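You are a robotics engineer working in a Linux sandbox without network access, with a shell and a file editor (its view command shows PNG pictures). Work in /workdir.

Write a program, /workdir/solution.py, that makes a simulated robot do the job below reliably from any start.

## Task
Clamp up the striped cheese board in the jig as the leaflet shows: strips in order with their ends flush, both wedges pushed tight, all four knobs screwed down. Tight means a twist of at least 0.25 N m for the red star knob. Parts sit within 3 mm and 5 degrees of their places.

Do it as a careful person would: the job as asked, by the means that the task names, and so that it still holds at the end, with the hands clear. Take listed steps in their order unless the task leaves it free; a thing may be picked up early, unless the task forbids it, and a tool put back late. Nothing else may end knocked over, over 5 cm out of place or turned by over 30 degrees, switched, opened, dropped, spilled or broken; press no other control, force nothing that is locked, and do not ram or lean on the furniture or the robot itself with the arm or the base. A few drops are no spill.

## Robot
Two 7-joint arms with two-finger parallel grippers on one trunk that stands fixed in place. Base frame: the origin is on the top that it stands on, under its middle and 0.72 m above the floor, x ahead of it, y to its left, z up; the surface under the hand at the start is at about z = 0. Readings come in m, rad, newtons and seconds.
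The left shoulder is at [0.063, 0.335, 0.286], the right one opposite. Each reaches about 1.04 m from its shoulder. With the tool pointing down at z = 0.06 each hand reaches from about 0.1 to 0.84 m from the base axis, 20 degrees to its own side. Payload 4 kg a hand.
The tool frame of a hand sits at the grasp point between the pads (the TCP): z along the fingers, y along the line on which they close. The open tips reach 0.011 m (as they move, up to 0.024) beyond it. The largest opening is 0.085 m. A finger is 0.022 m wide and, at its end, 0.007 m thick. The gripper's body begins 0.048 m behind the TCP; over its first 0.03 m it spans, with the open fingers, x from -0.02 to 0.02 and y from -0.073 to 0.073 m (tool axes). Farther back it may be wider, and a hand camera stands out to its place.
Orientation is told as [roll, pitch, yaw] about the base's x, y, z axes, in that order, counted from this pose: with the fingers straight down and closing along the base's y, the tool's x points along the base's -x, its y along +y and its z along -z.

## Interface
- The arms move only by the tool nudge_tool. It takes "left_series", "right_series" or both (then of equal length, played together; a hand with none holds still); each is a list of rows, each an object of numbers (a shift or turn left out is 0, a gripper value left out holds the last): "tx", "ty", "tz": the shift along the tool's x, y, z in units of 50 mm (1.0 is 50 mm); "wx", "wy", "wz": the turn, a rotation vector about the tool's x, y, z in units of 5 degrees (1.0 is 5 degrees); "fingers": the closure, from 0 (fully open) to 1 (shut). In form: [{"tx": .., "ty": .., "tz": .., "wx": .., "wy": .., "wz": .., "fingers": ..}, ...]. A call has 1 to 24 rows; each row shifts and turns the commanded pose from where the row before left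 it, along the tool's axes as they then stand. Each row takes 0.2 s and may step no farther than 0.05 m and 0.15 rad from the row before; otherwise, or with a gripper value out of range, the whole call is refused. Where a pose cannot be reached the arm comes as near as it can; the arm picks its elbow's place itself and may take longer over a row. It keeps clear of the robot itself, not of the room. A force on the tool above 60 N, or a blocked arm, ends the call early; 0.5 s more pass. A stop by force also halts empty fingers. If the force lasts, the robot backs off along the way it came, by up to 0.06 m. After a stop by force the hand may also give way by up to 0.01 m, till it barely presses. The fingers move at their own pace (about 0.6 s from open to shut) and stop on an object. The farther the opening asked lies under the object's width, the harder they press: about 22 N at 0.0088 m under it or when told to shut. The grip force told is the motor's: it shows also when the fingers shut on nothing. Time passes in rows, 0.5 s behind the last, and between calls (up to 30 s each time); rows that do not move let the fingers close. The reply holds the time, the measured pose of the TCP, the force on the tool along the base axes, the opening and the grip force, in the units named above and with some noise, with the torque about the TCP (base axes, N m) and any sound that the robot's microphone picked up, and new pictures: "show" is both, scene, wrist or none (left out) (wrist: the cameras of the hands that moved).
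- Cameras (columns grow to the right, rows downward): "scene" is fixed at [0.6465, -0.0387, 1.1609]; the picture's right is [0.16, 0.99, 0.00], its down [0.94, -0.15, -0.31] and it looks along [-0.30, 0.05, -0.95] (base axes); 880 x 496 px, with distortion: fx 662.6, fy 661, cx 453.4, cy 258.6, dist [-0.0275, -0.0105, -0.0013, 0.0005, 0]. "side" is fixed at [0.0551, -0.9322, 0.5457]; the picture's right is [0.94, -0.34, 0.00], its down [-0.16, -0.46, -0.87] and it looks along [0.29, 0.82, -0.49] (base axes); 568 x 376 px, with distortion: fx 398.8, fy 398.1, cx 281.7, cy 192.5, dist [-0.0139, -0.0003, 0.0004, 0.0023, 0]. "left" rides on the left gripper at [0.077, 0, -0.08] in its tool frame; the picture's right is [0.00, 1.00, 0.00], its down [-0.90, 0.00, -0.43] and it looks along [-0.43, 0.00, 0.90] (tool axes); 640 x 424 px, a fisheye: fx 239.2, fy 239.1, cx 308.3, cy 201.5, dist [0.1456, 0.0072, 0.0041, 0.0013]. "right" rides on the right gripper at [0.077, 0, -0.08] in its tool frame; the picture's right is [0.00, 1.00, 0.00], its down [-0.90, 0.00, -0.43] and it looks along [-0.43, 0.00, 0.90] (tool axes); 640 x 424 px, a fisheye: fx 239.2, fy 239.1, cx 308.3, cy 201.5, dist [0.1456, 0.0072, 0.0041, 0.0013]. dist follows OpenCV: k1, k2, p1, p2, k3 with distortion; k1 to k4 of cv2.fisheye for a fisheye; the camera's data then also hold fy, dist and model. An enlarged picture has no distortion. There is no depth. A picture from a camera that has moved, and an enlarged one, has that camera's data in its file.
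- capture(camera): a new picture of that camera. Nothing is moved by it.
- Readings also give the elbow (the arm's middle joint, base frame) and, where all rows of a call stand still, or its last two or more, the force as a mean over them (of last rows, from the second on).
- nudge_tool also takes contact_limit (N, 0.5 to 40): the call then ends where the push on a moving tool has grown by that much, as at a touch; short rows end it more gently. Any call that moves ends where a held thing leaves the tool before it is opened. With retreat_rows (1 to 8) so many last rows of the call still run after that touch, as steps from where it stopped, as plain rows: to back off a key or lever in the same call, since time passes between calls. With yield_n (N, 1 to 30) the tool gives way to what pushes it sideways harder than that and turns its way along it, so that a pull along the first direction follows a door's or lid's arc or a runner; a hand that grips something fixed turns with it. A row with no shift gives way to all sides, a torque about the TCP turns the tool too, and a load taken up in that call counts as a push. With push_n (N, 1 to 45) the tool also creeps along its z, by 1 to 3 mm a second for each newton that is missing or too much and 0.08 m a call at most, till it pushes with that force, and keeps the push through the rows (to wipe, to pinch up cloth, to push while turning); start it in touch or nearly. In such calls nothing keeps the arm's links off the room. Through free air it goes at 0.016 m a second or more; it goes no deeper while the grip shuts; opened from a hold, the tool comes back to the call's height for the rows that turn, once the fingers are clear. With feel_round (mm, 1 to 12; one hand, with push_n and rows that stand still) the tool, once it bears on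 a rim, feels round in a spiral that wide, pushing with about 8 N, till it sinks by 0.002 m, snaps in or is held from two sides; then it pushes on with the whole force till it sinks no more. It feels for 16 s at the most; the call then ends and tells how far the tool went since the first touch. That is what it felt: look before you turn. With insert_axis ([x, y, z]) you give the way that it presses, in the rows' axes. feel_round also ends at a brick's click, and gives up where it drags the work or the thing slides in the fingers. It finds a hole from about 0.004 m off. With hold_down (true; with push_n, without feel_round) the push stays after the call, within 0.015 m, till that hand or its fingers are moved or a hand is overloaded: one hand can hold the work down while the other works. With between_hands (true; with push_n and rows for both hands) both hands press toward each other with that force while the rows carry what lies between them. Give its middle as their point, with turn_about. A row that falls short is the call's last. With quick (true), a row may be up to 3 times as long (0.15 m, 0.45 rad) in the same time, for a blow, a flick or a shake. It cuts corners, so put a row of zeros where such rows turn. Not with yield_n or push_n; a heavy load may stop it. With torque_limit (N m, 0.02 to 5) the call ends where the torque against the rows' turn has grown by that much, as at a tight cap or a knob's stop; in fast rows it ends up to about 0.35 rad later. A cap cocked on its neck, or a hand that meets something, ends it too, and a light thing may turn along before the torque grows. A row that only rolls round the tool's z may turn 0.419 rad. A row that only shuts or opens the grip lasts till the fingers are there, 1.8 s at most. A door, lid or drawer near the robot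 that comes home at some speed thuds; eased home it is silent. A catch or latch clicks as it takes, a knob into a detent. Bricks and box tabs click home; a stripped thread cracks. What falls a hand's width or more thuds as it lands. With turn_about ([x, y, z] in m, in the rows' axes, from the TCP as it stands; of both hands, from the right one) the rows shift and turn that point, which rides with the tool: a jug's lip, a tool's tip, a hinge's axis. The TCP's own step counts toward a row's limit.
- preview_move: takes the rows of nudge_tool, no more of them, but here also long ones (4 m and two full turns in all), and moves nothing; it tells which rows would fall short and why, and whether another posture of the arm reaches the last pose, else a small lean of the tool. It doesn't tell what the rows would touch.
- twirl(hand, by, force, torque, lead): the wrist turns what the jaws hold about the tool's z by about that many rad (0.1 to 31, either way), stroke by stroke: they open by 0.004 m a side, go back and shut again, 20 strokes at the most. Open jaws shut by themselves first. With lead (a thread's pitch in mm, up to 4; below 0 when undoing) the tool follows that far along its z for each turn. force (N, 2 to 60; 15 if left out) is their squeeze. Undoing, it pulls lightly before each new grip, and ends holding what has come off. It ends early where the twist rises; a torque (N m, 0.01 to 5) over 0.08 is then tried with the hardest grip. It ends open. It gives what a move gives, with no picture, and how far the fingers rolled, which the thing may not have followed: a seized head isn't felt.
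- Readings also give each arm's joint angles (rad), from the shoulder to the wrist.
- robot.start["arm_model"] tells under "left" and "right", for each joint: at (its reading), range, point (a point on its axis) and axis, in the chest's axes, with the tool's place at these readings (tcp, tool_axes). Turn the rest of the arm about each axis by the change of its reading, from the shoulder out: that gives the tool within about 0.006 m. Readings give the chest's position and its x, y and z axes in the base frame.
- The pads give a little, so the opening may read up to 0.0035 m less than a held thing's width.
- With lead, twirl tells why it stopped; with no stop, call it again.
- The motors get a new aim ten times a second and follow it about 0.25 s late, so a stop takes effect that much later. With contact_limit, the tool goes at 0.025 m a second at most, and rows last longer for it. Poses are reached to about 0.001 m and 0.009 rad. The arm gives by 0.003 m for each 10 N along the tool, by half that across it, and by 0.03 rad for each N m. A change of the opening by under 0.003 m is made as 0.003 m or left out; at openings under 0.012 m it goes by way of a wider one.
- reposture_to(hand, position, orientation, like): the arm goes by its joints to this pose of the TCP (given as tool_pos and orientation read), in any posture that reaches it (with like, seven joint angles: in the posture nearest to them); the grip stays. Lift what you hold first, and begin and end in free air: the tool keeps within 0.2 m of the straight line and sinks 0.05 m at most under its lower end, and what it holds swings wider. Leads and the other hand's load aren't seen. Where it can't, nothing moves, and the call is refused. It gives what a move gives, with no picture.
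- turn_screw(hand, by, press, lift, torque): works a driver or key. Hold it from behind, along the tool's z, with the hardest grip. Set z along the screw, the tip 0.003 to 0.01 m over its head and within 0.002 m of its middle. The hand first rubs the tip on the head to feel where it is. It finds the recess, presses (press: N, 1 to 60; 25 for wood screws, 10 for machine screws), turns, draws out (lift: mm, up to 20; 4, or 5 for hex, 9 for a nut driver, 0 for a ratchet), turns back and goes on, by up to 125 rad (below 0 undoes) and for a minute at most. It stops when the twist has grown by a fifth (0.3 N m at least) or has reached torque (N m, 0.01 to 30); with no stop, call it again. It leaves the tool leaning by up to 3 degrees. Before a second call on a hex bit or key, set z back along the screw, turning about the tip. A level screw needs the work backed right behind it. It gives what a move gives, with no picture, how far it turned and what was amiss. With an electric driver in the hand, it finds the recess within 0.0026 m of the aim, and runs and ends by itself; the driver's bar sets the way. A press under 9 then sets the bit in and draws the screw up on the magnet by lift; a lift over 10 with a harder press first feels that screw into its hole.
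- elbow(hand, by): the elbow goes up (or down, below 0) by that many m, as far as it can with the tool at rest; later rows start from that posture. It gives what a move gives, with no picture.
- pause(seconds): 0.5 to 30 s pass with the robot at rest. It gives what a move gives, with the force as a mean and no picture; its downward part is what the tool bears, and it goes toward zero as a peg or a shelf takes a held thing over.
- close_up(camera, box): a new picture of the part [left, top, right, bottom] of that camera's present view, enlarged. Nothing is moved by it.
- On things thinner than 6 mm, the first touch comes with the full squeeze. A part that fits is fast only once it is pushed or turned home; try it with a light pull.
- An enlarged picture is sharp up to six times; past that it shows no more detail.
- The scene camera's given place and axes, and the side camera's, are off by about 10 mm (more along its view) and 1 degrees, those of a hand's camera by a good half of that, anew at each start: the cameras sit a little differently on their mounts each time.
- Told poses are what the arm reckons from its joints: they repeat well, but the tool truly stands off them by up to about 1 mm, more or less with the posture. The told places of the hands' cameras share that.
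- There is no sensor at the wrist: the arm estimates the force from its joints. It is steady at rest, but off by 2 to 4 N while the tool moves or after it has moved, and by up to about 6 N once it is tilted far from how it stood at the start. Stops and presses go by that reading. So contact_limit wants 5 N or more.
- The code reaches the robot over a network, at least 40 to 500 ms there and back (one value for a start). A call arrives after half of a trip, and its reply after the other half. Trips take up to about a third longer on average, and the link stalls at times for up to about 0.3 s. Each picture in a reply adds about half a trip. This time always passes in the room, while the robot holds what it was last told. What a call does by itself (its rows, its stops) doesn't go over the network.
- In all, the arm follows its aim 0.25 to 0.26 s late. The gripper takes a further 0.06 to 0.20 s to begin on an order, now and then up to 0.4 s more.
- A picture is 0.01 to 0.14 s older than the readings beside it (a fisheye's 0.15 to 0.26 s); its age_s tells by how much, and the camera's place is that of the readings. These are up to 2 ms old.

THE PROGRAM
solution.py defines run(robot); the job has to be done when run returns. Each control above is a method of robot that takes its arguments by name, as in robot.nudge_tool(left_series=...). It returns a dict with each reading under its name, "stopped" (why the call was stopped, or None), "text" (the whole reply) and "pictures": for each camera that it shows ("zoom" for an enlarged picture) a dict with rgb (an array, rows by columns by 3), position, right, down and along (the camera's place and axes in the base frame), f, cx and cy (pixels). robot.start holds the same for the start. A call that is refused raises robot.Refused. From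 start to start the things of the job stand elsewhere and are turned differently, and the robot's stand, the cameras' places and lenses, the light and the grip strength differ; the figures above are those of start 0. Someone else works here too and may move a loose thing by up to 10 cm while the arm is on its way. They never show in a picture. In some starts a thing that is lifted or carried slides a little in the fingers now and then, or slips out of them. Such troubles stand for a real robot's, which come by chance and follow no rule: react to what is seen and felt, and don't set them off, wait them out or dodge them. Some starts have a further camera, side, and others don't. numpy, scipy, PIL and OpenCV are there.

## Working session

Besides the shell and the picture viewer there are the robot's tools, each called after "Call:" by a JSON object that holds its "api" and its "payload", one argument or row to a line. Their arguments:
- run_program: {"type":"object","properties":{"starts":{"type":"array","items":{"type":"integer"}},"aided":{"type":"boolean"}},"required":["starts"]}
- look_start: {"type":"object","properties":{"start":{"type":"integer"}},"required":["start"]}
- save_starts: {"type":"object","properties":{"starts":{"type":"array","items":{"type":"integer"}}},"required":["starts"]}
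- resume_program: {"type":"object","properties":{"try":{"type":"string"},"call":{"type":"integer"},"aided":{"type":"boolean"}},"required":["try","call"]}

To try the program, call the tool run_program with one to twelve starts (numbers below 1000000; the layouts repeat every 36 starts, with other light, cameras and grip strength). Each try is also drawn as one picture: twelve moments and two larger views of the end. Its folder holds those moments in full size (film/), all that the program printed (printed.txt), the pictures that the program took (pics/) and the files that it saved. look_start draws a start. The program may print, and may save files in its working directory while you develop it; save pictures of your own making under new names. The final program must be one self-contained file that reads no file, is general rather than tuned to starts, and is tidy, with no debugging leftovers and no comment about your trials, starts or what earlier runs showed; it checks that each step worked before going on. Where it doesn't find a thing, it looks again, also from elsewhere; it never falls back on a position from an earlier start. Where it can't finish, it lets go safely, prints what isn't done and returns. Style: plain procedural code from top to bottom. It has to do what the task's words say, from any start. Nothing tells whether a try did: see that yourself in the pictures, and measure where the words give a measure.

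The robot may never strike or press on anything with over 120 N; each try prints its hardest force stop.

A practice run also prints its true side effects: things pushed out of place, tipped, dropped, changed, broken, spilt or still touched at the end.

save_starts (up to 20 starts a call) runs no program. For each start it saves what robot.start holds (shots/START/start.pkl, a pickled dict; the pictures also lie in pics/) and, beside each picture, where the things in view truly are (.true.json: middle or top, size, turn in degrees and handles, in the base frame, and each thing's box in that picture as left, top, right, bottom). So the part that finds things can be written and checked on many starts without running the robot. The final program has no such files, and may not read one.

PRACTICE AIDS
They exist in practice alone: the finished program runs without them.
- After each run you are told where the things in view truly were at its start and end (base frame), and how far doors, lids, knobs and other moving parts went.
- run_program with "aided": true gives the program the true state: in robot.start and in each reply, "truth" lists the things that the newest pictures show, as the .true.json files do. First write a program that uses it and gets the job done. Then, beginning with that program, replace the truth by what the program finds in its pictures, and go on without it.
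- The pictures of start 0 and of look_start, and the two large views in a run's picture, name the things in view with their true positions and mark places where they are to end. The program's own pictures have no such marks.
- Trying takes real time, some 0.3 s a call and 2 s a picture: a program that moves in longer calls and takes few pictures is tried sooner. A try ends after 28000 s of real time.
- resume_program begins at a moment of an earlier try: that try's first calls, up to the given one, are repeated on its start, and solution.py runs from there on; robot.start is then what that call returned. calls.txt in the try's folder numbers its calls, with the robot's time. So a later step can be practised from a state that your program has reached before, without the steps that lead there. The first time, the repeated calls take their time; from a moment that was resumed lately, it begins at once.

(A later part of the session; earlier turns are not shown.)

```bash
cd /workdir; cat src/i_grasp.py
```

```text
# ---------------------------------------------------------------- choosing a hold


def level(part):
    """A part's pose as the closing jaws will set it."""
    return np.r_[part.pose[:5], 0]


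def turns(part):
    """The turns about the upright that leave a part the same."""
    count = {"wedge": 1, "knob": 5}.get(part.kind, 2)
    return [np.r_[0, 0, 0, 2 * PI * k / count, 0, 0] for k in range(count)]


def grip_width(part, hold):
    """What the jaws span with this hold."""
    if part.kind == "wedge" and abs(np.sin(hold[3])) > 0.7:
        return part.size[0]
    if part.kind == "knob" and 0 < part.tilt < PI and abs(np.sin(hold[3])) < 0.7:
        return 0.022 if part.tilt == PI / 2 else 0.031
    return 0.0185 if part.kind == "wedge" and not part.tilt else part.size[1]


def lies_over(part):
    return bool(part.tilt) and part.size[0] < 0.1


def righted(part, hold):
    """How one hand can tip up a short part that lies over: by how much it falls short, how the part then lies, and the hold there."""
    after = new_part(part.kind, part.pose, PI / 2 if part.tilt == PI else 0.0)
    yaws = (PI / 2, -PI / 2) if part.tilt == PI else (hold[3], hold[3] + PI) if part.kind == "wedge" else (hold[3],)
    for short, yaw in product((0.0, 0.1, 0.2), yaws):
        tipped = chain(np.r_[0, 0, 0, 0, 0, after.tilt + short - part.tilt], chain(np.r_[0, 0, 0, yaw - hold[3], 0, 0], hold))
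        if (abs(np.sin(yaw)) > 0.9 and -0.55 < tipped[4] < 1.05 and abs(tipped[5]) < 0.1
                and clearance(raised(tipped, after.size[2] / 2), hand_boxes(grip_width(part, hold)), np.zeros((0, 3))) > 0.002):
            return short, after.tilt, tipped
    return None


def tipping_holds(part):
    """Holds on a short part that lies over, with their costs; the cheap ones allow the hand to tip it up."""
    middle = turn([part.tilt, 0, 0]) @ [0, 0, 0.005] if part.kind == "knob" else np.array([0, 0, -0.001])
    yaws = np.arange(0, 2 * PI - 0.1, PI / 4 if part.tilt == PI else PI / 2)
    ways = []
    for yaw, pitch, aside in product(yaws, (0, 0.15, -0.15, 0.3, -0.3, 0.45, -0.45, 0.6, 0.75, 0.9), (0, -0.003, 0.003)):
        width = grip_width(part, np.r_[0, 0, 0, yaw])
        room = middle[2] + part.size[2] / 2 - 0.003 - 0.011 * abs(np.sin(pitch)) - aside * np.sin(pitch)
        beyond = min(0.009, room / np.cos(pitch))
        hold = chain(np.r_[middle * [1, abs(np.sin(yaw)), 1], yaw, pitch, 0], np.r_[aside, 0, tip_length(width) - beyond, 0, 0, 0])
        way = righted(part, hold)
        if beyond > -0.003 and (way or not aside):
            ways.append((200 * (0.009 - beyond) + (abs(pitch) + 2 * way[0] if way else 3 + 6 * abs(pitch)), hold))
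    return ways


def rolled(hold, angle):
    """The hold with the hand tipped sideways about the middle of its pads."""
    return chain(hold, np.r_[0, -0.02 * np.sin(angle), 0.02 * (np.cos(angle) - 1), 0, 0, angle])


def plain_holds(part):
    """Holds from above, with their costs."""
    offsets = {"knob": [0], "wedge": [0], "caul": [-0.04, -0.055, -0.07, -0.09]}.get(
        part.kind, [0, -0.015, 0.015, -0.03, 0.03, -0.045, 0.045, -0.058, 0.058, -0.07, 0.07])
    yaws = np.arange(0, 2 * PI - 0.1, {"knob": PI / 5, "wedge": PI / 2}.get(part.kind, PI))
    deepest = min({"knob": 0.0145, "caul": 0.014, "bar": 0.009, "wedge": 0.009}.get(part.kind, 0.0112), part.size[2] - 0.005)
    ways = []
    for offset, yaw, pitch, depth in product(offsets, yaws, (0, 0.15, -0.15, 0.3, -0.3, 0.45, -0.45, 0.6), (deepest, 0.006)):
        spin = np.r_[0, 0, 0, yaw, 0, 0]
        length = tip_length(grip_width(part, spin))
        above = part.size[2] / 2 - depth + length * np.cos(pitch) + 0.011 * abs(np.sin(pitch))
        cost = 25 * abs(offset - offsets[0]) + 0.5 * (offset < -0.02) + 6 * abs(pitch) + 500 * (deepest - depth)
        hold = chain(spin, np.r_[offset + length * np.sin(pitch), 0, above, 0, pitch, 0])
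        rolls = (0, 0.1, -0.1, 0.2, -0.2) if depth == deepest and abs(pitch) < 0.2 else (0,)
        ways += [(cost + 25 * abs(angle), rolled(hold, angle)) for angle in rolls]
    return ways


def holds(part):
    """Ways to take a part, the best first: a cost, the hand's pose in the part's frame, and the opening."""
    ways = [(cost + 50 * (0.016 - spare), hold, grip_width(part, hold) + spare)
            for cost, hold in (tipping_holds if lies_over(part) else plain_holds)(part) for spare in (0.016, 0.011, 0.007, 0.004)]
    return sorted(ways, key=lambda way: way[0])


def room_for(hand, pose, opening, points, margin=0.008):
    """What it costs the hand to come down to a pose and go up again: endless where it cannot."""
    cost = max(strain(hand, pose), strain(hand, raised(pose, HOVER)))
    if cost == np.inf:
        return cost
    tipped = np.abs(pose[4:]).max()
    boxes, points = hand_boxes(opening), near(points, pose, 0.14 + 0.3 * tipped)
    gap = 0.006
    for by in (0, 0.02, 0.045) if tipped > 0.1 else (0,):
        gap = min(gap, clearance(raised(pose, by), boxes, points))
        if gap < 0.0007:
            return np.inf
    if clearance(raised(pose, HOVER), boxes, points) < margin:
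        return np.inf
    failures = sum(arm in (hand, None) and np.all(np.abs(wrap(pose - other)) < [0.012, 0.012, 0.02, 0.2, 0.1, 0.1]) for arm, other in W.failed)
    return cost + 1.5e5 * (0.006 - gap) ** 2 + 3 * failures


def landing(hand, part, hold, goal, points):
    """The cost of setting a part down at a goal in the jig with this hold, and the part's best pose there."""
    if (part.kind == "knob" and abs(hold[4]) > 0.08) or grip_width(part, hold) > 0.04:
        return np.inf, None
    ways = []
    for place in (chain(goal, spin) for spin in turns(part)):
        pose = for_arm(hand, chain(chain(W.jig["left"], place), hold))
        twist = abs(pose[3] + PI - bearing(hand, pose))
        ways.append((room_for(hand, pose, grip_width(part, hold) + 0.004, points) + 0.15 * twist, place))
    return min(ways, key=lambda way: way[0])


def choose(parts, goal, best=np.inf, across=True):
    """The easiest way under a cost, or None, to take one of the parts so that it can go to the goal, if one is given."""
    points, plan, landings = obstacles(), None, {hand: {} for hand in OTHER}
    at_jig = near(points, W.jig["left"], 0.42)
    for part in parts:
        around = near(points, part.pose, 0.42)
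        for (cost, hold, opening), hand in product(holds(part), OTHER):
            total = cost + np.linalg.norm(part.pose[:2] - SHOULDER[hand][:2]) + 3 * bool(part.tilt)
            key, known = tuple(hold.round(3)), landings[hand]
            if (not across and abs(np.sin(hold[3])) > 0.7) or total + known.get(key, min([1.5, *known.values()]) if known else 0) >= best - 0.3:
                continue
            total += room_for(hand, for_arm(hand, chain(level(part), hold)), opening, around)
            if total < best and goal is not None:
                if key not in known:
                    known[key] = landing(hand, part, rolled(hold, -hold[5]), goal, at_jig)[0]
                total += known[key]
            if total < best:
                best, plan = total, (hand, part, hold, opening)
    if plan: log('plan', plan[0], plan[1].kind, plan[1].pose, 'hold', plan[2], plan[3], 'cost %.2f' % best, goal is not None)  # DEV
    return plan


# ---------------------------------------------------------------- taking and letting go


def drop_from(things, part):
    things[:] = [other for other in things if other is not part]


def look_at(part, views):
    """Renew a loose part's pose; False where it is not there."""
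    if not views:
        return False
    seen = refine(part.kind, level(part), part.pose[2] - part.size[2] / 2, views, part.tilt)
    log('look', part.kind, (seen.pose - part.pose) * 1000, seen.tilt, '%.2f' % seen.score)  # DEV
    if seen.score < 0.33:
        return False
    if part.kind != "caul" and not part.felt:
        lay(part, seen.tilt)
    part.pose = seen.pose
    part.pose = settled(part)
    if not (part.kind == "knob" and part.tilt):
        part.pose = fit(views, part_edges(part), part.pose, [0.0015, 0.0015, 1e-5, 0.02, 1e-5, 1e-5])[0]
    log('settled', (part.pose - seen.pose) * 1000, part.pose * 1000)  # DEV
    return True


def as_felt(part, width):
    """What a part is and how it lies, going by its width between the jaws; None where no such part is that wide."""
    ways = [(part.kind, 0.0), (part.kind, PI / 2)] + [(kind, 0.0) for kind in ORDER[:-1] if part.kind in ORDER[:-1]]
    errors = [abs(new_part(kind, part.pose, tilt).size[1] - width - 0.0001) for kind, tilt in ways]
    return ways[np.argmin(errors)] if min(errors) < 0.0016 else None


def holding(hand):
    """Whether the hand still has its part; forgets the part where it has not."""
    part = W.held[hand]
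    if part and opening_of(hand) < min(part.size[1], 0.012) - 0.004:
        log('LOST', part.kind, measured(hand))  # DEV
        W.held[hand], W.stale = None, True
    return W.held[hand] is not None


def release(hand, spare=0.005):
    part = W.held[hand]
    part.pose = chain(measured(hand), part.grip)
    move(hand, opening=opening_of(hand) + spare)
    W.held[hand] = None
    return part


def touch_down(hand, pose, limit=6):
    """Lower the hand to a pose, slowly for the last part; False where it met something on the way."""
    return move(hand, pose, step=0.004, contact_limit=limit)


def pick(hand, part, hold, opening):
    """Look at a part from above, take it and lift it."""
    pose = for_arm(hand, chain(level(part), hold))
    if not travel(hand, raised(pose, HOVER), opening=opening):
        W.failed.append((hand, pose))
        rest(hand)
        return False
    tilt = part.tilt
    if not look_at(part, [snap(hand)]):
        W.failed.append((None, pose))
        W.stale = True
        return False
    planned, pose = pose, wound(chain(level(part), hold), pose[3])
    if part.tilt != tilt or np.abs(pose - planned)[:3].max() > 0.012 or abs(pose[3] - planned[3]) > 0.3:
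        return False
    if room_for(hand, pose, opening, obstacles(), 0.003) == np.inf:
        W.failed.append((hand, planned))
        return False
    if not (move(hand, raised(pose, 0.034 if lies_over(part) else 0.022)) and touch_down(hand, pose)):
        log('BLOCKED', measured(hand) - pose)  # DEV
        move(hand, raised(W.aim[hand], HOVER))
        W.failed.append((None, pose))
        return False
    move(hand, opening=0.0)
    width = opening_of(hand)
    log('grip', part.kind, '%.1f' % (width * 1000), 'for %.1f' % (grip_width(part, hold) * 1000), W.read[hand + '_gripper_force'], (measured(hand) - pose) * 1000)  # DEV
    felt = as_felt(part, width) if part.size[0] > 0.1 else None
    if felt != (part.kind, part.tilt) and (part.size[0] > 0.1 or abs(width - grip_width(part, hold)) > 0.004):
        move(hand, opening=max(opening, width + 0.004))
        move(hand, raised(pose, HOVER))
        if felt:
            part.kind, part.felt = felt[0], True
            lay(part, felt[1])
        else:
            W.stale = True
        return False
    drop_from(W.parts, part)
    W.held[hand], part.grip = part, undo(rolled(hold, -hold[5]))
    move(hand, raised(pose, HOVER), step=0.02)
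    return holding(hand)


def slid_along(part, view):
    """How far a long part has slid along its length: where its top face ends, or where a caul's hole does."""
    mark = STUD_Y + 0.0048 if part.kind == "caul" else part.size[0] / 2
    end = -np.sign(frame(part.grip)[0, 0])
    ahead = placed(part.grip, [end * mark, 0, 0])[0]
    if ahead > -0.064 and part.kind != "caul":
        return 0.0
    if ahead < -0.104 and part.kind != "caul":
        end = -end
    steps = np.arange(-0.04 if part.kind == "caul" else -0.024, 0.016, 0.0002)
    line = placed(part.grip, [[[end * (mark + step), aside, part.size[2] / 2] for step in steps] for aside in (-0.002, -0.001, 0, 0.001, 0.002)])
    tones = sample(view.tones, np.clip(project(view, line), 0, len(view.tones) - 1)).mean(0)
    contrast = np.linalg.norm(tones[6:] - tones[:-6], axis=1)
    if part.kind == "caul":
        odd = np.linalg.norm(tones - np.median(tones[:40], 0), axis=1)
        first = 66 + np.argmax([odd[i - 15:i].mean() - odd[i:i + 25].mean() - odd[i - 70:i - 55].mean() for i in range(70, len(odd) - 15)]) - 3
    else:
        first = np.argmax(contrast > max(0.1, 0.35 * contrast.max()))
    log('slid', (steps[3 + first + np.argmax(contrast[first:first + 8])] * 1000).round(1), contrast.max(), contrast[:max(first - 5, 1)].max())  # DEV
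    return end * steps[3 + first + np.argmax(contrast[first:first + 8])] if contrast.max() > 0.1 else 0.0


def look_in_hand(hand):
    """Measure how the part sits in the fingers; gives the view, or None where the part is not to be made out."""
    part, view, pose = W.held[hand], snap(hand, WIDE), measured(hand)
    own = SimpleNamespace(**vars(view))
    own.place, own.axes, own.known = (view.place - pose[:3]) @ frame(pose), frame(pose).T @ view.axes, (None, None)
    guess, spread = part.grip, [0.003, 0.0015, 0.0006, 0.07 if part.kind == "wedge" else 0.15, 0.01, 0.005]
    if part.size[0] > 0.1:
        guess, spread = chain(guess, np.r_[slid_along(part, own), 0, 0, 0, 0, 0]), [0.0003, 0.0015, 0.0006, 0.006, 0.008, 0.005]
    pieces = halved(part_edges(part))
    grip, quality, _ = fit([own], pieces, guess, spread)
    loose, better, _ = fit([own], pieces, guess, np.maximum(spread, [0, 0, 0.003, 0, 0.06, 0]))
    log('in hand', part.kind, (grip - part.grip) * 1000, '%.2f' % quality, (loose - part.grip) * 1000, '%.2f' % better)  # DEV
    if max(quality, better) < 0.33:
        return None
    part.grip = grip if quality > better - 0.15 else loose
    return view


def free_spot(hand):
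    """A hand pose that puts the held part on bare mat, where the left hand can take it with ease."""
    part, points = W.held[hand], np.r_[obstacles(), W.clutter]
    jig, tall, ways = W.jig["left"], points[points[:, 2] > 0.09], []
    for x, y, yaw in product(np.arange(0.17, 0.58, 0.02), jig[1] + np.arange(-0.46, 0.42, 0.02), np.arange(0, 2 * PI, PI / 4)):
        spot = np.r_[x, y, part.size[2] / 2, yaw, 0, 0]
        pose = for_arm(hand, chain(spot, undo(part.grip)))
        ease = abs(np.linalg.norm(spot[:2] - SHOULDER["left"][:2]) - 0.42)
        ways.append((strain(hand, pose) + 10 * max(0, ease - 0.12) + np.linalg.norm(pose[:2] - W.aim[hand][:2]), spot, pose))
    for cost, spot, pose in sorted(ways, key=lambda way: way[0]):
        ends = placed(spot, np.array([[-0.5], [0.5]]) * [part.size[0], 0, 0])
        if (cost < np.inf and ends[:, 0].min() > 0.11 and not len(near(tall, spot, 0.09))
                and box_gap(spot, part.size + [0.016, 0.036, 0.2], near(points, spot, 0.2)).min(initial=1) > 0
                and room_for(hand, pose, opening_of(hand) + 0.016, points) < 2):
            return pose
    return None


def set_aside(hand):
    """Put the held part down on the mat."""
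    for _ in range(4):
        pose = free_spot(hand) if holding(hand) else None
        if pose is None:
            break
        log('aside', hand, pose)  # DEV
        if travel(hand, raised(pose, HOVER)) and move(hand, raised(pose, 0.025)):
            touch_down(hand, raised(pose, -0.006))
            if holding(hand) and measured(hand)[2] < pose[2] + 0.008:
                W.parts.append(release(hand, 0.01))
                W.parts[-1].pose[4:] = 0
        if holding(hand):
            W.clutter = np.r_[W.clutter, pose[None, :3] * [1, 1, 0]]
        move(hand, np.r_[W.aim[hand][:2], max(W.aim[hand][2], pose[2] + HOVER), W.aim[hand][3:]])
    if holding(hand):
        raise RuntimeError("there is no free place on the bench")


def hand_over(giver):
    """Pass a part that was taken on its side to the other hand, which takes it upright."""
    taker, part = OTHER[giver], W.held[giver]
    meeting = np.r_[0.4, 0, 0.2, 0, 0, -SIDE[giver] * PI / 4]
    give = min((for_arm(giver, chain(chain(meeting, spin), undo(part.grip))) for spin in turns(part)), key=lambda pose: strain(giver, pose))
    if not (travel(giver, raised(give * [1, 1, 1, 1, 0, 0], 0)) and move(giver, give, settle=1) and look_in_hand(giver)):
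        return giver
    middle = chain(measured(giver), part.grip)[:3]
    upright, size = np.r_[middle, 0, 0, SIDE[giver] * PI / 4], part.size[[0, 2, 1]]
    along = give[0] - middle[0]
    offset = along - np.copysign(max(0.055, abs(along)), along)
    take = min((for_arm(taker, chain(upright, np.r_[offset, 0, size[2] / 2 - 0.011 + tip_length(size[1]), yaw, 0, 0])) for yaw in (0, PI)),
               key=lambda pose: strain(taker, pose))
    back = wound(chain(take, np.r_[0, 0, 0.07, 0, 0, 0]), take[3])
    if move(taker, back, opening=size[1] + 0.018) and touch_down(taker, take) and holding(giver):
        move(taker, opening=0.0)
        log('taken', opening_of(taker), W.read[taker + '_contact_force'])  # DEV
        felt = as_felt(part, opening_of(taker))
        if felt and not felt[1]:
            release(giver, 0.02)
            part.kind, part.felt = felt[0], True
            lay(part, 0.0)
            part.grip = within(upright, take)
            W.held[taker], giver, taker = part, taker, giver
        else:
            move(taker, opening=size[1] + 0.018)
    move(taker, wound(chain(W.aim[taker], np.r_[0, 0, 0.08, 0, 0, 0]), W.aim[taker][3]))
    rest(taker)
    move(giver, W.aim[giver] * [1, 1, 1, 1, 0, 0])
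    return giver


# ---------------------------------------------------------------- pushing with the fingertips


def plan_push(part, tip, way, opening, tilt=(0, 0)):
    """The cost, the hand and its first pose for a push along a way from a place of the tips, all in the jig's frame."""
    jig, best = W.jig["left"], (np.inf, None, None)
    everything, others = (near(points, chain(jig, tip), 0.4) for points in (obstacles(), obstacles(part)))
    leans = [(0, 0)] + [(a * np.cos(b), a * np.sin(b)) for a in (0.12, 0.24, 0.36) for b in np.arange(8) * PI / 4]
    for lean, hand, flip in product(leans, OTHER, (0, PI)):
        upright = tip + [0, 0, tip_length(opening) + (0.011 + opening / 2) * np.hypot(*lean), flip, 0, 0]
        start = leaned(upright, tip[:3], np.add(lean, tilt))
        first, last = (for_arm(hand, chain(jig, start + np.r_[share * way, 0, 0, 0])) for share in (0, 1))
        cost = 12 * np.hypot(*lean) + 0.3 * abs(first[3] - W.aim[hand][3]) + 2 * np.linalg.norm(first[:3] - W.aim[hand][:3])
        if cost < best[0] - 0.5:
            cost += max(room_for(hand, first, opening, everything), room_for(hand, last, opening, others),
                        room_for(hand, (first + last) / 2, opening, others))
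            best = min(best, (cost, hand, start), key=lambda plan: plan[0])
    return best


def push(part, tip, way, opening, limit, tilt=(0, 0), bears=True):
    """Push a part along a way, and on until it bears with the limit; gives the hand and how far the tips came."""
    cost, hand, start = plan_push(part, tip, way, opening, tilt)
    log('push', hand, start, 'cost %.2f' % cost)  # DEV
    if hand is None:
        return None, None
    first = for_arm(hand, chain(W.jig[hand], start))
    length = np.linalg.norm(way)
    heading = np.r_[frame(W.jig[hand]) @ way / length, 0, 0, 0]
    came = None
    if travel(hand, raised(first, HOVER), opening=opening) and move(hand, raised(first, 0.028)) and touch_down(hand, first):
        move(hand, first + (length + bears * (0.003 + GIVE * limit)) * heading, step=0.003, contact_limit=limit)
        came = (measured(hand) - first) @ heading
        log('pushed %.1f of %.1f' % (came * 1000, length * 1000), W.read[hand + '_contact_force'], bool(W.read['stopped']))  # DEV
        move(hand, first + max(came - 0.006, 0) * heading, settle=1)
    else:
        W.failed.append((hand, first))
    move(hand, raised(W.aim[hand], HOVER + 0.02), settle=1)
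    return hand, came


def slide_out(part):
    """Slide a part that the fingers cannot get at along its length, to where they can."""
    jig, home, others = W.jig["left"], part.pose, obstacles(part)
    others = others[others[:, 2] > home[2] - part.size[2] / 2 + 0.004]
    for distance, end in product((0.03, 0.05, 0.07, 0.09), (-1, 1)):
        swept = chain(home, np.r_[end * (distance / 2 + 0.005), 0, 0, 0, 0, 0])
        part.pose = chain(home, np.r_[end * distance, 0, 0, 0, 0, 0])
        good = box_gap(swept, part.size + [distance, -0.003, 0.1], others).min() > 0 and choose([part], None, 4 + 3 * bool(part.tilt))
        goal, part.pose = part.pose, home
        if not good:
            continue
        floor = max(0.008, home[2] - part.size[2] / 2 + 0.003)
        tips = [within(chain(home * [1, 1, 0, 1, 0, 0], np.r_[-end * (part.size[0] / 2 + 0.018), aside, floor, yaw, 0, 0]), jig)
                for aside in (0, -0.003, 0.003, -0.006, 0.006) for yaw in (0, PI / 2)]
        way = (goal[:3] - home[:3]) @ frame(jig) * [1, 1, 0] * (1 + 0.009 / distance)
        cost, tip = min(((plan_push(part, tip, way, 0.0)[0], tip) for tip in tips), key=lambda item: item[0])
        if cost < np.inf:
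            if push(part, tip, way, 0.0, 8, bears=False)[1] is None:
                return False
            part.pose = goal
            return True
    return False


def is_stray(part):
    """Whether a part lies in or on the jig."""
    return part.pose[2] > 0.017 and over_jig(part_points(part))


def strays():
    return [part for part in W.parts if is_stray(part)]


def fetch(kind, goal):
    """Try to get a part of this kind into a hand that can put it at the goal; what lies on the jig goes first."""
    parts = strays() or [part for part in W.parts if part.kind == kind]
    upright = [part for part in parts if part.kind == kind and not part.tilt]
    plan = choose(upright, goal, 7) or choose(parts, None, 6)
    if plan is None and any(slide_out(part) for part in parts if not lies_over(part)):
        return None
    plan = plan or choose(upright, goal) or choose(parts, None)
    if plan is None:
        W.stale = True
    if plan is None or not pick(*plan):
        return None
    hand, part, hold, _ = plan
    if lies_over(part):
        if way := righted(part, hold):
            lay(part, way[1])
            part.grip = undo(way[2])
        set_aside(hand)
        W.stale = True
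        return None
    if part.tilt:
        hand = hand_over(hand)
    if (holding(hand) and part.kind == kind and not part.tilt and not strays()
            and landing(hand, part, undo(part.grip), goal, obstacles())[0] < np.inf):
        return hand
    set_aside(hand)
    return None


def bring(kind, goal, height):
    """Try to fetch a part and hold it this high over its goal; gives the hand, its pose for the goal, and the jig as seen there."""
    hand = fetch(kind, goal)
    if hand is None:
        return None, None, None
    part = W.held[hand]
    place = landing(hand, part, undo(part.grip), goal, obstacles())[1]
    pose = for_arm(hand, chain(chain(W.jig[hand], place), undo(part.grip)))
    arrived = travel(hand, raised(pose, height))
    view = look_in_hand(hand) if holding(hand) and arrived else None
    if view and landing(hand, part, undo(part.grip), goal, obstacles())[0] < np.inf:
        jig = jig_in(view)
        return hand, wound(chain(chain(jig, place), undo(part.grip)), pose[3]), jig
    if holding(hand):
        W.failed.append((hand, pose))
    set_aside(hand)
    return None, None, None


def set_down(hand, pose, beyond=0.006):
    """Lower the held part until it rests at its pose in the jig; False where it is lost or something is in its way."""
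    move(hand, raised(pose, 0.02))
    for limit in (6, 12):
        if holding(hand) and measured(hand)[2] > pose[2] + 0.003:
            touch_down(hand, raised(pose, -beyond), limit)
            log('down', (measured(hand) - pose) * 1000, W.read[hand + '_contact_force'])  # DEV
    if holding(hand) and measured(hand)[2] < pose[2] + 0.0045:
        return True
    move(hand, raised(pose, HOVER))
    set_aside(hand)
    W.stale = True
    return False


def slide_held(hand, way, limit):
    """Slide the held part, just off the floor, along a way until it bears, and let it rest there."""
    start = np.r_[W.aim[hand][:2], measured(hand)[2] + 0.002, W.aim[hand][3:]]
    heading = np.r_[way / np.linalg.norm(way), 0, 0, 0]
    move(hand, start)
    move(hand, start + np.r_[way, 0, 0, 0], step=0.002, contact_limit=limit)
    came = (measured(hand) - start) @ heading
    log('slid %.1f' % (came * 1000), W.read[hand + '_contact_force'], bool(W.read['stopped']))  # DEV
    move(hand, raised(start + came * heading, -0.0012))
    return holding(hand)


def jig_in(view):
    """The jig's pose as one close view shows it, which takes out what is left of the camera's error."""
    known = W.jig[view.hand]
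    pose, quality, _ = fit([view], jig_edges(), known, [0.0012, 0.0012, 0.0004, 0.002, 0.0005, 0.0005])
    log('jig in view', (pose - known) * 1000, '%.2f' % quality)  # DEV
    return np.r_[pose[:2], 0, pose[3], 0, 0] if quality > 0.3 else known
```

```bash
cd /workdir; cat src/j_lay.py; cat kl.sh
```

```text
# ---------------------------------------------------------------- the strips and the bar


def strip_home(index):
    widths = [KINDS[kind][2] for kind in ORDER]
    return np.r_[0, FENCE - sum(widths[:index]) - widths[index] / 2, FLOOR + KINDS[ORDER[index]][3] / 2, 0, 0, 0]


def record(part, place):
    part.pose = chain(W.jig["left"], place)
    W.laid.append(part)


def seen_in_jig(part, view, spread):
    """Where a view shows a part that has been put in, in the jig's frame; None where it does not show it."""
    jig, seen = jig_in(view), new_part(part.kind, np.zeros(6))
    seen.pose, quality, _ = fit([view], halved(part_edges(seen)), chain(jig, within(part.pose, W.jig["left"])), spread)
    log('seen', part.kind, within(seen.pose, jig) * 1000, '%.2f %.2f' % (quality, top_colour(seen, [view])))  # DEV
    return within(seen.pose, jig) if quality > 0.25 and top_colour(seen, [view]) > 0.3 else None


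def view_over(x, y):
    """A picture from over a point of the jig, by the hand that gets there most easily."""
    poses = [(hand, for_arm(hand, chain(chain(W.jig[hand], np.r_[x, y, 0.135, yaw, 0, 0]), np.r_[0.055, 0, 0, 0, 0, 0])))
             for hand in OTHER for yaw in (PI / 2, -PI / 2)]
    for hand, pose in sorted(poses, key=lambda way: strain(*way) + np.abs(way[1] - W.aim[way[0]]) @ [3, 3, 3, 0.1, 0, 0]):
        if travel(hand, pose, opening=0.085):
            return snap(hand)
    raise RuntimeError("the jig is out of reach")


def give_up_on(part):
    """Count a part as loose again."""
    log('GIVE UP ON', part.kind)  # DEV
    drop_from(W.laid, part)
    W.stale = True


def put_strip(kind, home):
    """Set a strip down beside the pack, with its end at the stop where that reaches so far; gives the strip."""
    if kind == "bar":
        goal = home + [0, -0.0105, 0.0045, 0, 0, 0]
    else:
        goal = home + [-0.005 if home[1] > -0.045 else -0.003, -0.018, 0, 0, 0, 0]
    hand, pose, jig = bring(kind, goal, 0.045)
    if hand is None or not set_down(hand, pose, 0.0 if kind == "bar" else 0.006):
        return None
    if home[1] > -0.045 and not slide_held(hand, 0.011 * frame(jig)[:, 0], 5):
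        return None
    part = release(hand)
    part.pose = chain(W.jig["left"], np.r_[0, goal[1], home[2:]])
    W.parts.append(part)
    move(hand, raised(W.aim[hand], 0.05))
    return part


def lies_ready(part, kind, home):
    """Whether a loose part is of this kind and stands on the jig's floor where a push brings it home."""
    off = within(part.pose, W.jig["left"]) - home
    return (part.kind == kind and not part.tilt and -0.02 < off[0] < 0.002 + 0.02 * (kind == "bar") and -0.05 < off[1] < 0.003
            and abs(off[2]) < 0.003 and abs(wrap(off[3], PI)) < 0.15)


def lay_strip(index):
    """Put the next strip into the jig and push it up against the pack."""
    kind, home = ORDER[index], strip_home(index)
    ready = [part for part in strays() if lies_ready(part, kind, home) and not part.pushed]
    part = ready[0] if ready and len(strays()) == 1 else put_strip(kind, home)
    if part is None:
        return
    for _ in range(2):
        now = within(part.pose, W.jig["left"])
        gap = home[1] - now[1] + 0.05 * abs(wrap(now[3], PI))
        tip = np.r_[now[0], home[1] - gap - part.size[1] / 2 - 0.015, FLOOR + 0.003, PI / 2, 0, 0]
        hand, came = push(part, tip, np.array([0, gap + 0.004, 0]), 0.085, 7)
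        if came is None:
            part.pushed = True
            return
        part.pose = chain(W.jig["left"], home + [now[0], 0, 0, 0, 0, 0])
        seen = seen_in_jig(part, snap(hand), [0.003, 0.0025, 0.0004, 0.01, 0.002, 0.002])
        if seen is None or abs(came - gap - 0.0037) > 0.0025:
            break
        part.pose = chain(W.jig["left"], seen)
        if abs(seen[1] - home[1]) < 0.002 and abs(wrap(seen[3], PI)) < 0.015 and make_flush(part, home, seen):
            drop_from(W.parts, part)
            record(part, home)
            return
    log('NOT HOME', kind)  # DEV
    W.stale = True


def make_flush(part, home, seen):
    """Push a strip along where its ends stand out; False where they still do."""
    for _ in range(3):
        if seen is None or abs(seen[0]) < 0.0015:
            break
        end = np.sign(seen[0])
        part.pose = chain(W.jig["left"], home + [seen[0], 0, 0, 0, 0, 0])
        tip = np.r_[seen[0] + end * 0.096, home[1] - 0.002, 0.031, 0, 0, 0]
        free = part.kind == "bar"
        hand, came = push(part, tip, np.array([-end * (0.005 + abs(seen[0])), 0, 0]), 0.0, 6, bears=not free)
        if came is None:
            break
        part.pose = chain(W.jig["left"], home)
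        seen = seen_in_jig(part, snap(hand), [0.003, 0.001, 0.0004, 0.004, 0.002, 0.002])
    return seen is not None and abs(seen[0]) < 0.0025


# ---------------------------------------------------------------- the wedges


def wedge_place(end, distance, gap=0.0):
    """A wedge that comes from one end of the jig, with its flank along the bar."""
    bar = strip_home(len(ORDER) - 1)
    return np.r_[end * distance, bar[1] - 0.009 - 0.0082 - gap, FLOOR + 0.016, TAPER if end < 0 else PI - TAPER, 0, 0]


def drive(hand, goal):
    """Push the held wedge along the bar until the hand has truly come to the goal, against the arm's give."""
    heading = np.r_[frame(W.jig[hand])[:, 0], 0, 0, 0]
    going = move(hand, goal, step=0.002, contact_limit=15, settle=1)
    for _ in range(4):
        short = (goal - measured(hand)) @ heading
        log('drive %.1f' % (short * 1000), W.read[hand + '_contact_force'])  # DEV
        if abs(short) < 0.0003 or not going:
            break
        going = move(hand, W.aim[hand] + 0.9 * short * heading, step=0.002, contact_limit=15, settle=1)
    move(hand, W.aim[hand] + 0.6 * ((measured(hand) - W.aim[hand]) @ heading) * heading)


def insert_wedge(end):
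    """Set a wedge down behind the bar and push it in between the bar and its peg."""
    hand, pose, jig = bring("wedge", wedge_place(end, 0.055, 0.002), 0.045)
    if hand is None or not set_down(hand, pose):
        return
    pose[2] = measured(hand)[2] + 0.0005
    move(hand, raised(pose, 0.001), pose + np.r_[frame(jig) @ [-end * 0.02, 0.0005, 0], 0, 0, 0], step=0.004)
    drive(hand, pose + np.r_[frame(jig) @ [-end * (0.055 - WEDGE_IN), 0.0008, 0], 0, 0, 0])
    if holding(hand):
        record(release(hand, 0.008), wedge_place(end, WEDGE_IN))
    move(hand, raised(W.aim[hand], HOVER))


def shift_wedge(part, by):
    """Take hold of a wedge that is in, and move it along the bar."""
    plan = choose([part], None, across=False)
    if plan is None:
        return
    hand, _, hold, opening = plan
    pose = for_arm(hand, chain(chain(W.jig[hand], within(part.pose, W.jig["left"])), hold))
    if travel(hand, raised(pose, HOVER), opening=opening) and move(hand, raised(pose, 0.02)) and touch_down(hand, pose):
        move(hand, opening=0.0)
        along = frame(W.jig[hand])[:, 0]
        drive(hand, W.aim[hand] + np.r_[along * (by + (measured(hand) - W.aim[hand])[:3] @ along), 0, 0, 0])
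        move(hand, opening=opening)
    move(hand, raised(W.aim[hand], HOVER))


def pack_places(view, indices):
    """The places of these strips as a view shows them, by their numbers."""
    places = {i: seen_in_jig(W.laid[i], view, [0.003 + 0.002 * (ORDER[i] == "bar"), 0.001, 0.0004, 0.004, 0.002, 0.002]) for i in indices}
    return {i: place for i, place in places.items() if place is not None}


def tighten_wedges():
    """Look at the wedges and the pack, and put right what is not in its place."""
    wedges = W.laid[12:14]
    for tries in range(12):
        view = view_over(0, -0.085)
        places = [seen_in_jig(part, view, [0.003, 0.001, 0.0005, 0.02, 0.005, 0.005]) for part in wedges]
        for part, place in zip(wedges, places):
            if place is None:
                give_up_on(part)
                return
            part.pose = chain(W.jig["left"], wedge_place(np.sign(place[0]), abs(place[0])))
        errors = [np.copysign(WEDGE_IN, place[0]) - place[0] for place in places]
        worst, slack = np.argmax(np.abs(errors)), 0.001 * (tries > 5)
        if abs(errors[worst]) > 0.0009 + slack:
            shift_wedge(wedges[worst], errors[worst])
            continue
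        strips = pack_places(view, range(7, 12))
        if all(abs(place[0]) < 0.0016 + slack for place in strips.values()):
            strips = pack_places(view_over(0, 0.045), range(7))
        if all(abs(place[0]) < 0.0016 + slack for place in strips.values()):
            return
        index = max(strips, key=lambda i: abs(strips[i][0]))
        make_flush(W.laid[index], strip_home(index), strips[index])
    raise RuntimeError("the pack does not come tight and flush")


# ---------------------------------------------------------------- the cauls and the knobs


def creep_to(hand, pose):
    """Come to a pose more exactly than one move does, each time from the same side; gives what had to be added to the order."""
    extra, error = np.zeros((2, 6))
    for _ in range(4):
        extra += error * [0.5, 0.5, 0, 0.5, 0.5, 0.5]
        detour = pose + extra + [0.003, 0.003, 0.005, 0.025, 0, 0]
        move(hand, detour, detour, pose + extra, settle=1)
        error = pose - measured(hand)
        log('creep', error * 1000)  # DEV
        if np.abs(error[:2]).max() < 0.0005 and abs(error[3]) < 0.0025:
            break
    return extra


def lower_onto(hand, pose, slack):
    """Lower the held part over its studs, and feel for them where it stays higher than the slack; gives how high it stays."""
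    touch_down(hand, raised(pose, -0.004))
    log('onto', (measured(hand) - pose) * 1000, W.read[hand + '_contact_force'])  # DEV
    if holding(hand) and measured(hand)[2] > pose[2] + slack:
        move(hand, push_n=8, feel_round=5)
        W.aim[hand] = measured(hand)
        log('felt', (measured(hand) - pose) * 1000, W.read[hand + '_contact_force'])  # DEV
    return measured(hand)[2] - pose[2]


def take_back(hand):
    """Lift a part that has not gone on, and put it down for a new hold."""
    move(hand, raised(W.aim[hand], 0.03), step=0.004)
    set_aside(hand)


def press_on(part, x, y, top, limit):
    """Come down on a part with the shut fingers; gives how far over the expected top they bear, and less than zero where it is not there."""
    came = push(part, np.r_[x, y, top + 0.044, 0, 0, 0], np.array([0, 0, -0.044]), 0.0, limit)[1]
    return np.inf if came is None else 0.044 - came


def press_caul(part, x):
    """Press on a caul at either end in turn; True once both ends lie on the strips."""
    down = []
    while down[-2:] != [True, True] and len(down) < 6:
        down.append(abs(press_on(part, x, 0.105 * (-1) ** len(down), PACK + 0.024, 18)) < 0.003)
    return down[-2:] == [True, True]


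def fit_caul(end):
    """Lower a caul over a pair of studs."""
    home = np.r_[end * STUD_X, 0, PACK + 0.012, PI / 2, 0, 0]
    hand, pose, _ = bring("caul", home, 0.052)
    if hand is None:
        return
    part = W.held[hand]
    height = lower_onto(hand, pose + creep_to(hand, raised(pose, 0.045)), 0.004)
    if holding(hand) and height > 0.021:
        take_back(hand)
        return
    if holding(hand):
        release(hand, 0.012)
    record(part, home)
    move(hand, raised(W.aim[hand], HOVER), settle=1)
    seen = seen_in_jig(part, snap(hand), [0.001, 0.001, 0.004, 0.004, 0.02, 0.002])
    if (seen is None or height > 0.003 or seen[2] + STUD_Y * abs(seen[4]) > home[2] + 0.0035) and not press_caul(part, home[0]):
        give_up_on(part)


def roll(hand, angle, step, opening, **options):
    """Set the fingers, then turn the hand about its own axis, clockwise seen from above; False where it was stopped."""
    count = int(abs(angle) / step) + 1
    rows = [{"fingers": 1 - opening / 0.085}] + [{"wz": float(np.degrees(angle) / 5 / count)} for _ in range(count)]
    stopped = call("nudge_tool", **{hand + "_series": rows}, **options)["stopped"]
    W.aim[hand] = measured(hand) if stopped else W.aim[hand] - [0, 0, 0, angle, 0, 0]
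    if stopped or 0 < angle < 2: log('roll %.2f' % angle, stopped and stopped[:40], within(measured(hand), W.jig[hand]) * 1000, opening_of(hand), W.read[hand + '_contact_force'], W.read[hand + '_ft_torque'][2], W.read[hand + '_joint angles'][2::4])  # DEV
    return not stopped


def stroke(hand, angle, step):
    """Grip a knob, turn it, let go and turn back; False where the torque ended the stroke."""
    start = W.aim[hand]
    free = roll(hand, angle, step, 0.0, torque_limit=TORQUE)
    roll(hand, W.aim[hand][3] - start[3], step, 0.055)
    if not free:
        move(hand, start)
    return free


def knob_turn(hand, part):
    """How a knob between the open fingers is turned; not a number where the camera does not make it out."""
    view = snap(hand)
    fits = [fit([view], part_edges(part), part.pose + [0, 0, 0, k * LOBE / 4, 0, 0], [0.002, 0.002, 0.002, 0.15, 0.005, 0.005]) for k in range(4)]
    pose, quality, _ = max(fits, key=lambda found: found[1])
    log('knob turn %.3f' % wrap(pose[3], LOBE), (pose - part.pose)[:3] * 1000, np.round([f[1] for f in fits], 2))  # DEV
    return pose[3] if quality > 0.25 else np.nan


def over_knob(hand, place, yaw):
    """The pose of a hand that has a knob between its fingers, at a place in the jig."""
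    return np.r_[placed(W.jig[hand], place[:3] + [0, 0, 0.02]), yaw, 0, 0]


def run_down(hand, part):
    """Screw down a knob that lies between the open fingers until it is seen to follow them no more, and feel how high it stands."""
    home = within(part.pose, W.jig["left"])
    touch_down(hand, over_knob(hand, home, W.aim[hand][3]), 15)
    for _ in range(int((part.height - 0.0005) / (0.4 * PITCH))):
        if not stroke(hand, 2 * LOBE, 0.419):
            break
    angles, still = [knob_turn(hand, part)], False
    while not still and len(angles) < 10:
        stroke(hand, 1.5 * LOBE, 0.12)
        angles.append(knob_turn(hand, part))
        still = len(angles) > 2 and np.all(np.abs(wrap(np.diff(angles[-3:]), LOBE)) < 0.2)
    move(hand, raised(W.aim[hand], HOVER))
    rest(hand)
    part.height = min(press_on(part, home[0], home[1], home[2] + 0.011, 6), THREAD)
    part.tight = still and abs(part.height) < 0.003
    if part.height < -0.004:
        give_up_on(part)


def fit_knob(home):
    """Put a knob on a stud and run it down to the caul."""
    hand, pose, jig = bring("knob", home, 0.03)
    if hand is None:
        return
    part = W.held[hand]
    pose = np.r_[placed(jig, home[:3]) - turn([0, 0, pose[3]]) @ part.grip[:3], pose[3], 0, 0]
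    move(hand, raised(pose, 0.021), settle=1)
    if lower_onto(hand, pose, 0.01) > 0.0128:
        take_back(hand)
    if holding(hand):
        W.held[hand] = None
        record(part, home)
        roll(hand, LOBE, 0.2, 0.0)
        roll(hand, -2 * LOBE, 0.2, 0.055)
        stroke(hand, 2 * LOBE, 0.419)
        part.height = THREAD - 0.6 * PITCH
        run_down(hand, part)


def tighten_knob(part):
    """Try a knob once more with the torque, as its neighbour may have eased it."""
    home = within(part.pose, W.jig["left"])
    poses = [(hand, over_knob(hand, home, bearing(hand, part.pose) - PI + LOBE)) for hand in OTHER]
    part.tight = False
    for hand, pose in sorted(poses, key=lambda way: strain(*way)):
        if travel(hand, raised(pose, HOVER), opening=0.055) and move(hand, raised(pose, 0.03)) and touch_down(hand, pose):
            run_down(hand, part)
            return
        move(hand, np.r_[W.aim[hand][:2], max(W.aim[hand][2], pose[2] + HOVER), W.aim[hand][3:]])
grep -v "look\|lies\|settled\|plan\|roll -\|STOP nudge_tool stopped in row" runs/$1/log.txt | sed 's/  */ /g' | cut -c1-150 | awk '/roll 0.06/ {w=$12" "$8; next} /twist/ {printf "%s(%s) ",$4,w; next} {print}'
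```

```bash
cd /workdir; for s in $(seq 48 59); do echo "== $s: $(tail -1 runs/038_start$s/printed.txt | cut -c1-100)"; grep -E "LOST|NOT HOME|GIVE UP|BLOCKED|no route|SURVEY|REFUSED|move ended|aside|felt|taken" runs/038_start$s/log.txt | cut -c1-90 | awk '{printf "%s:%s %s %s | ", $1,$3,$4,($3=="LOST"||$3=="NOT"?$5:"")}'; echo; done; ls runs/038_start48
```

```text
== 48: time 2724 real 3272 11 surveys
322:move ended  | 322:LOST walnut [ | 322:SURVEY   | 366:taken 0.014  | 371:aside right  | 384:BLOCKED [  | 388:SURVEY   | 456:move ended  | 456:LOST bar [ | 456:SURVEY   | 526:move ended  | 526:LOST wedge [ | 526:SURVEY   | 565:aside left  | 602:aside left  | 609:SURVEY   | 703:move ended  | 703:LOST knob [ | 703:SURVEY   | 880:aside left  | 963:aside left  | 969:SURVEY   | 1006:aside left  | 1013:SURVEY   | 1046:SURVEY   | 1083:aside left  | 1090:SURVEY   | 
== 49: time 1742 real 2219 2 surveys
364:NOT HOME walnut | 364:SURVEY   | 425:aside right  | 441:aside right  | 807:aside left  | 
== 50: time 1942 real 2467 2 surveys
254:SURVEY   | 479:felt [  | 714:move ended  | 856:move ended  | 
== 51: time 1954 real 2336 1 surveys
375:aside right  | 435:aside right  | 722:aside left  | 862:move ended  | 
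== 52: time 1969 real 2404 1 surveys
340:taken 0.0141  | 690:move ended  | 690:felt [  | 
== 53: time 2106 real 2688 5 surveys
77:aside left  | 83:SURVEY   | 232:aside left  | 238:SURVEY   | 449:taken 0.0139  | 485:SURVEY   | 620:move ended  | 620:LOST caul [ | 620:SURVEY   | 663:move ended  | 663:felt [  | 
== 54: time 1810 real 2290 1 surveys
713:move ended  | 713:felt [-1.059  | 
== 55: time 1497 real 1910 1 surveys
689:move ended  | 689:felt [-0.1  | 
== 56: time 1963 real 2435 2 surveys
147:move ended  | 147:LOST maple [ | 147:SURVEY   | 353:taken 0.0159  | 729:aside left  | 749:move ended  | 749:felt [  | 
== 57: time 1734 real 2237 2 surveys
201:move ended  | 201:LOST cherry [ | 201:SURVEY   | 646:move ended  | 646:felt [  | 647:aside left  | 733:aside left  | 
== 58: time 1630 real 2039 1 surveys
401:aside right  | 611:move ended  | 696:aside left  | 
== 59: time 1807 real 2290 3 surveys
257:move ended  | 257:LOST maple [ | 257:SURVEY   | 406:SURVEY   | 
calls.txt
d.pkl
film
film.png
log.txt
pics
printed.txt
solution.py
state_1013.pkl
state_1046.pkl
state_106.pkl
state_1090.pkl
state_1288.pkl
state_131.pkl
state_156.pkl
state_181.pkl
state_206.pkl
state_231.pkl
state_264.pkl
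state_289.pkl
state_315.pkl
state_322.pkl
state_377.pkl
state_385.pkl
state_388.pkl
state_448.pkl
state_456.pkl
state_518.pkl
state_526.pkl
state_55.pkl
state_571.pkl
state_592.pkl
state_609.pkl
state_663.pkl
state_679.pkl
state_695.pkl
state_703.pkl
state_803.pkl
state_81.pkl
state_872.pkl
state_886.pkl
state_956.pkl
state_969.pkl
```

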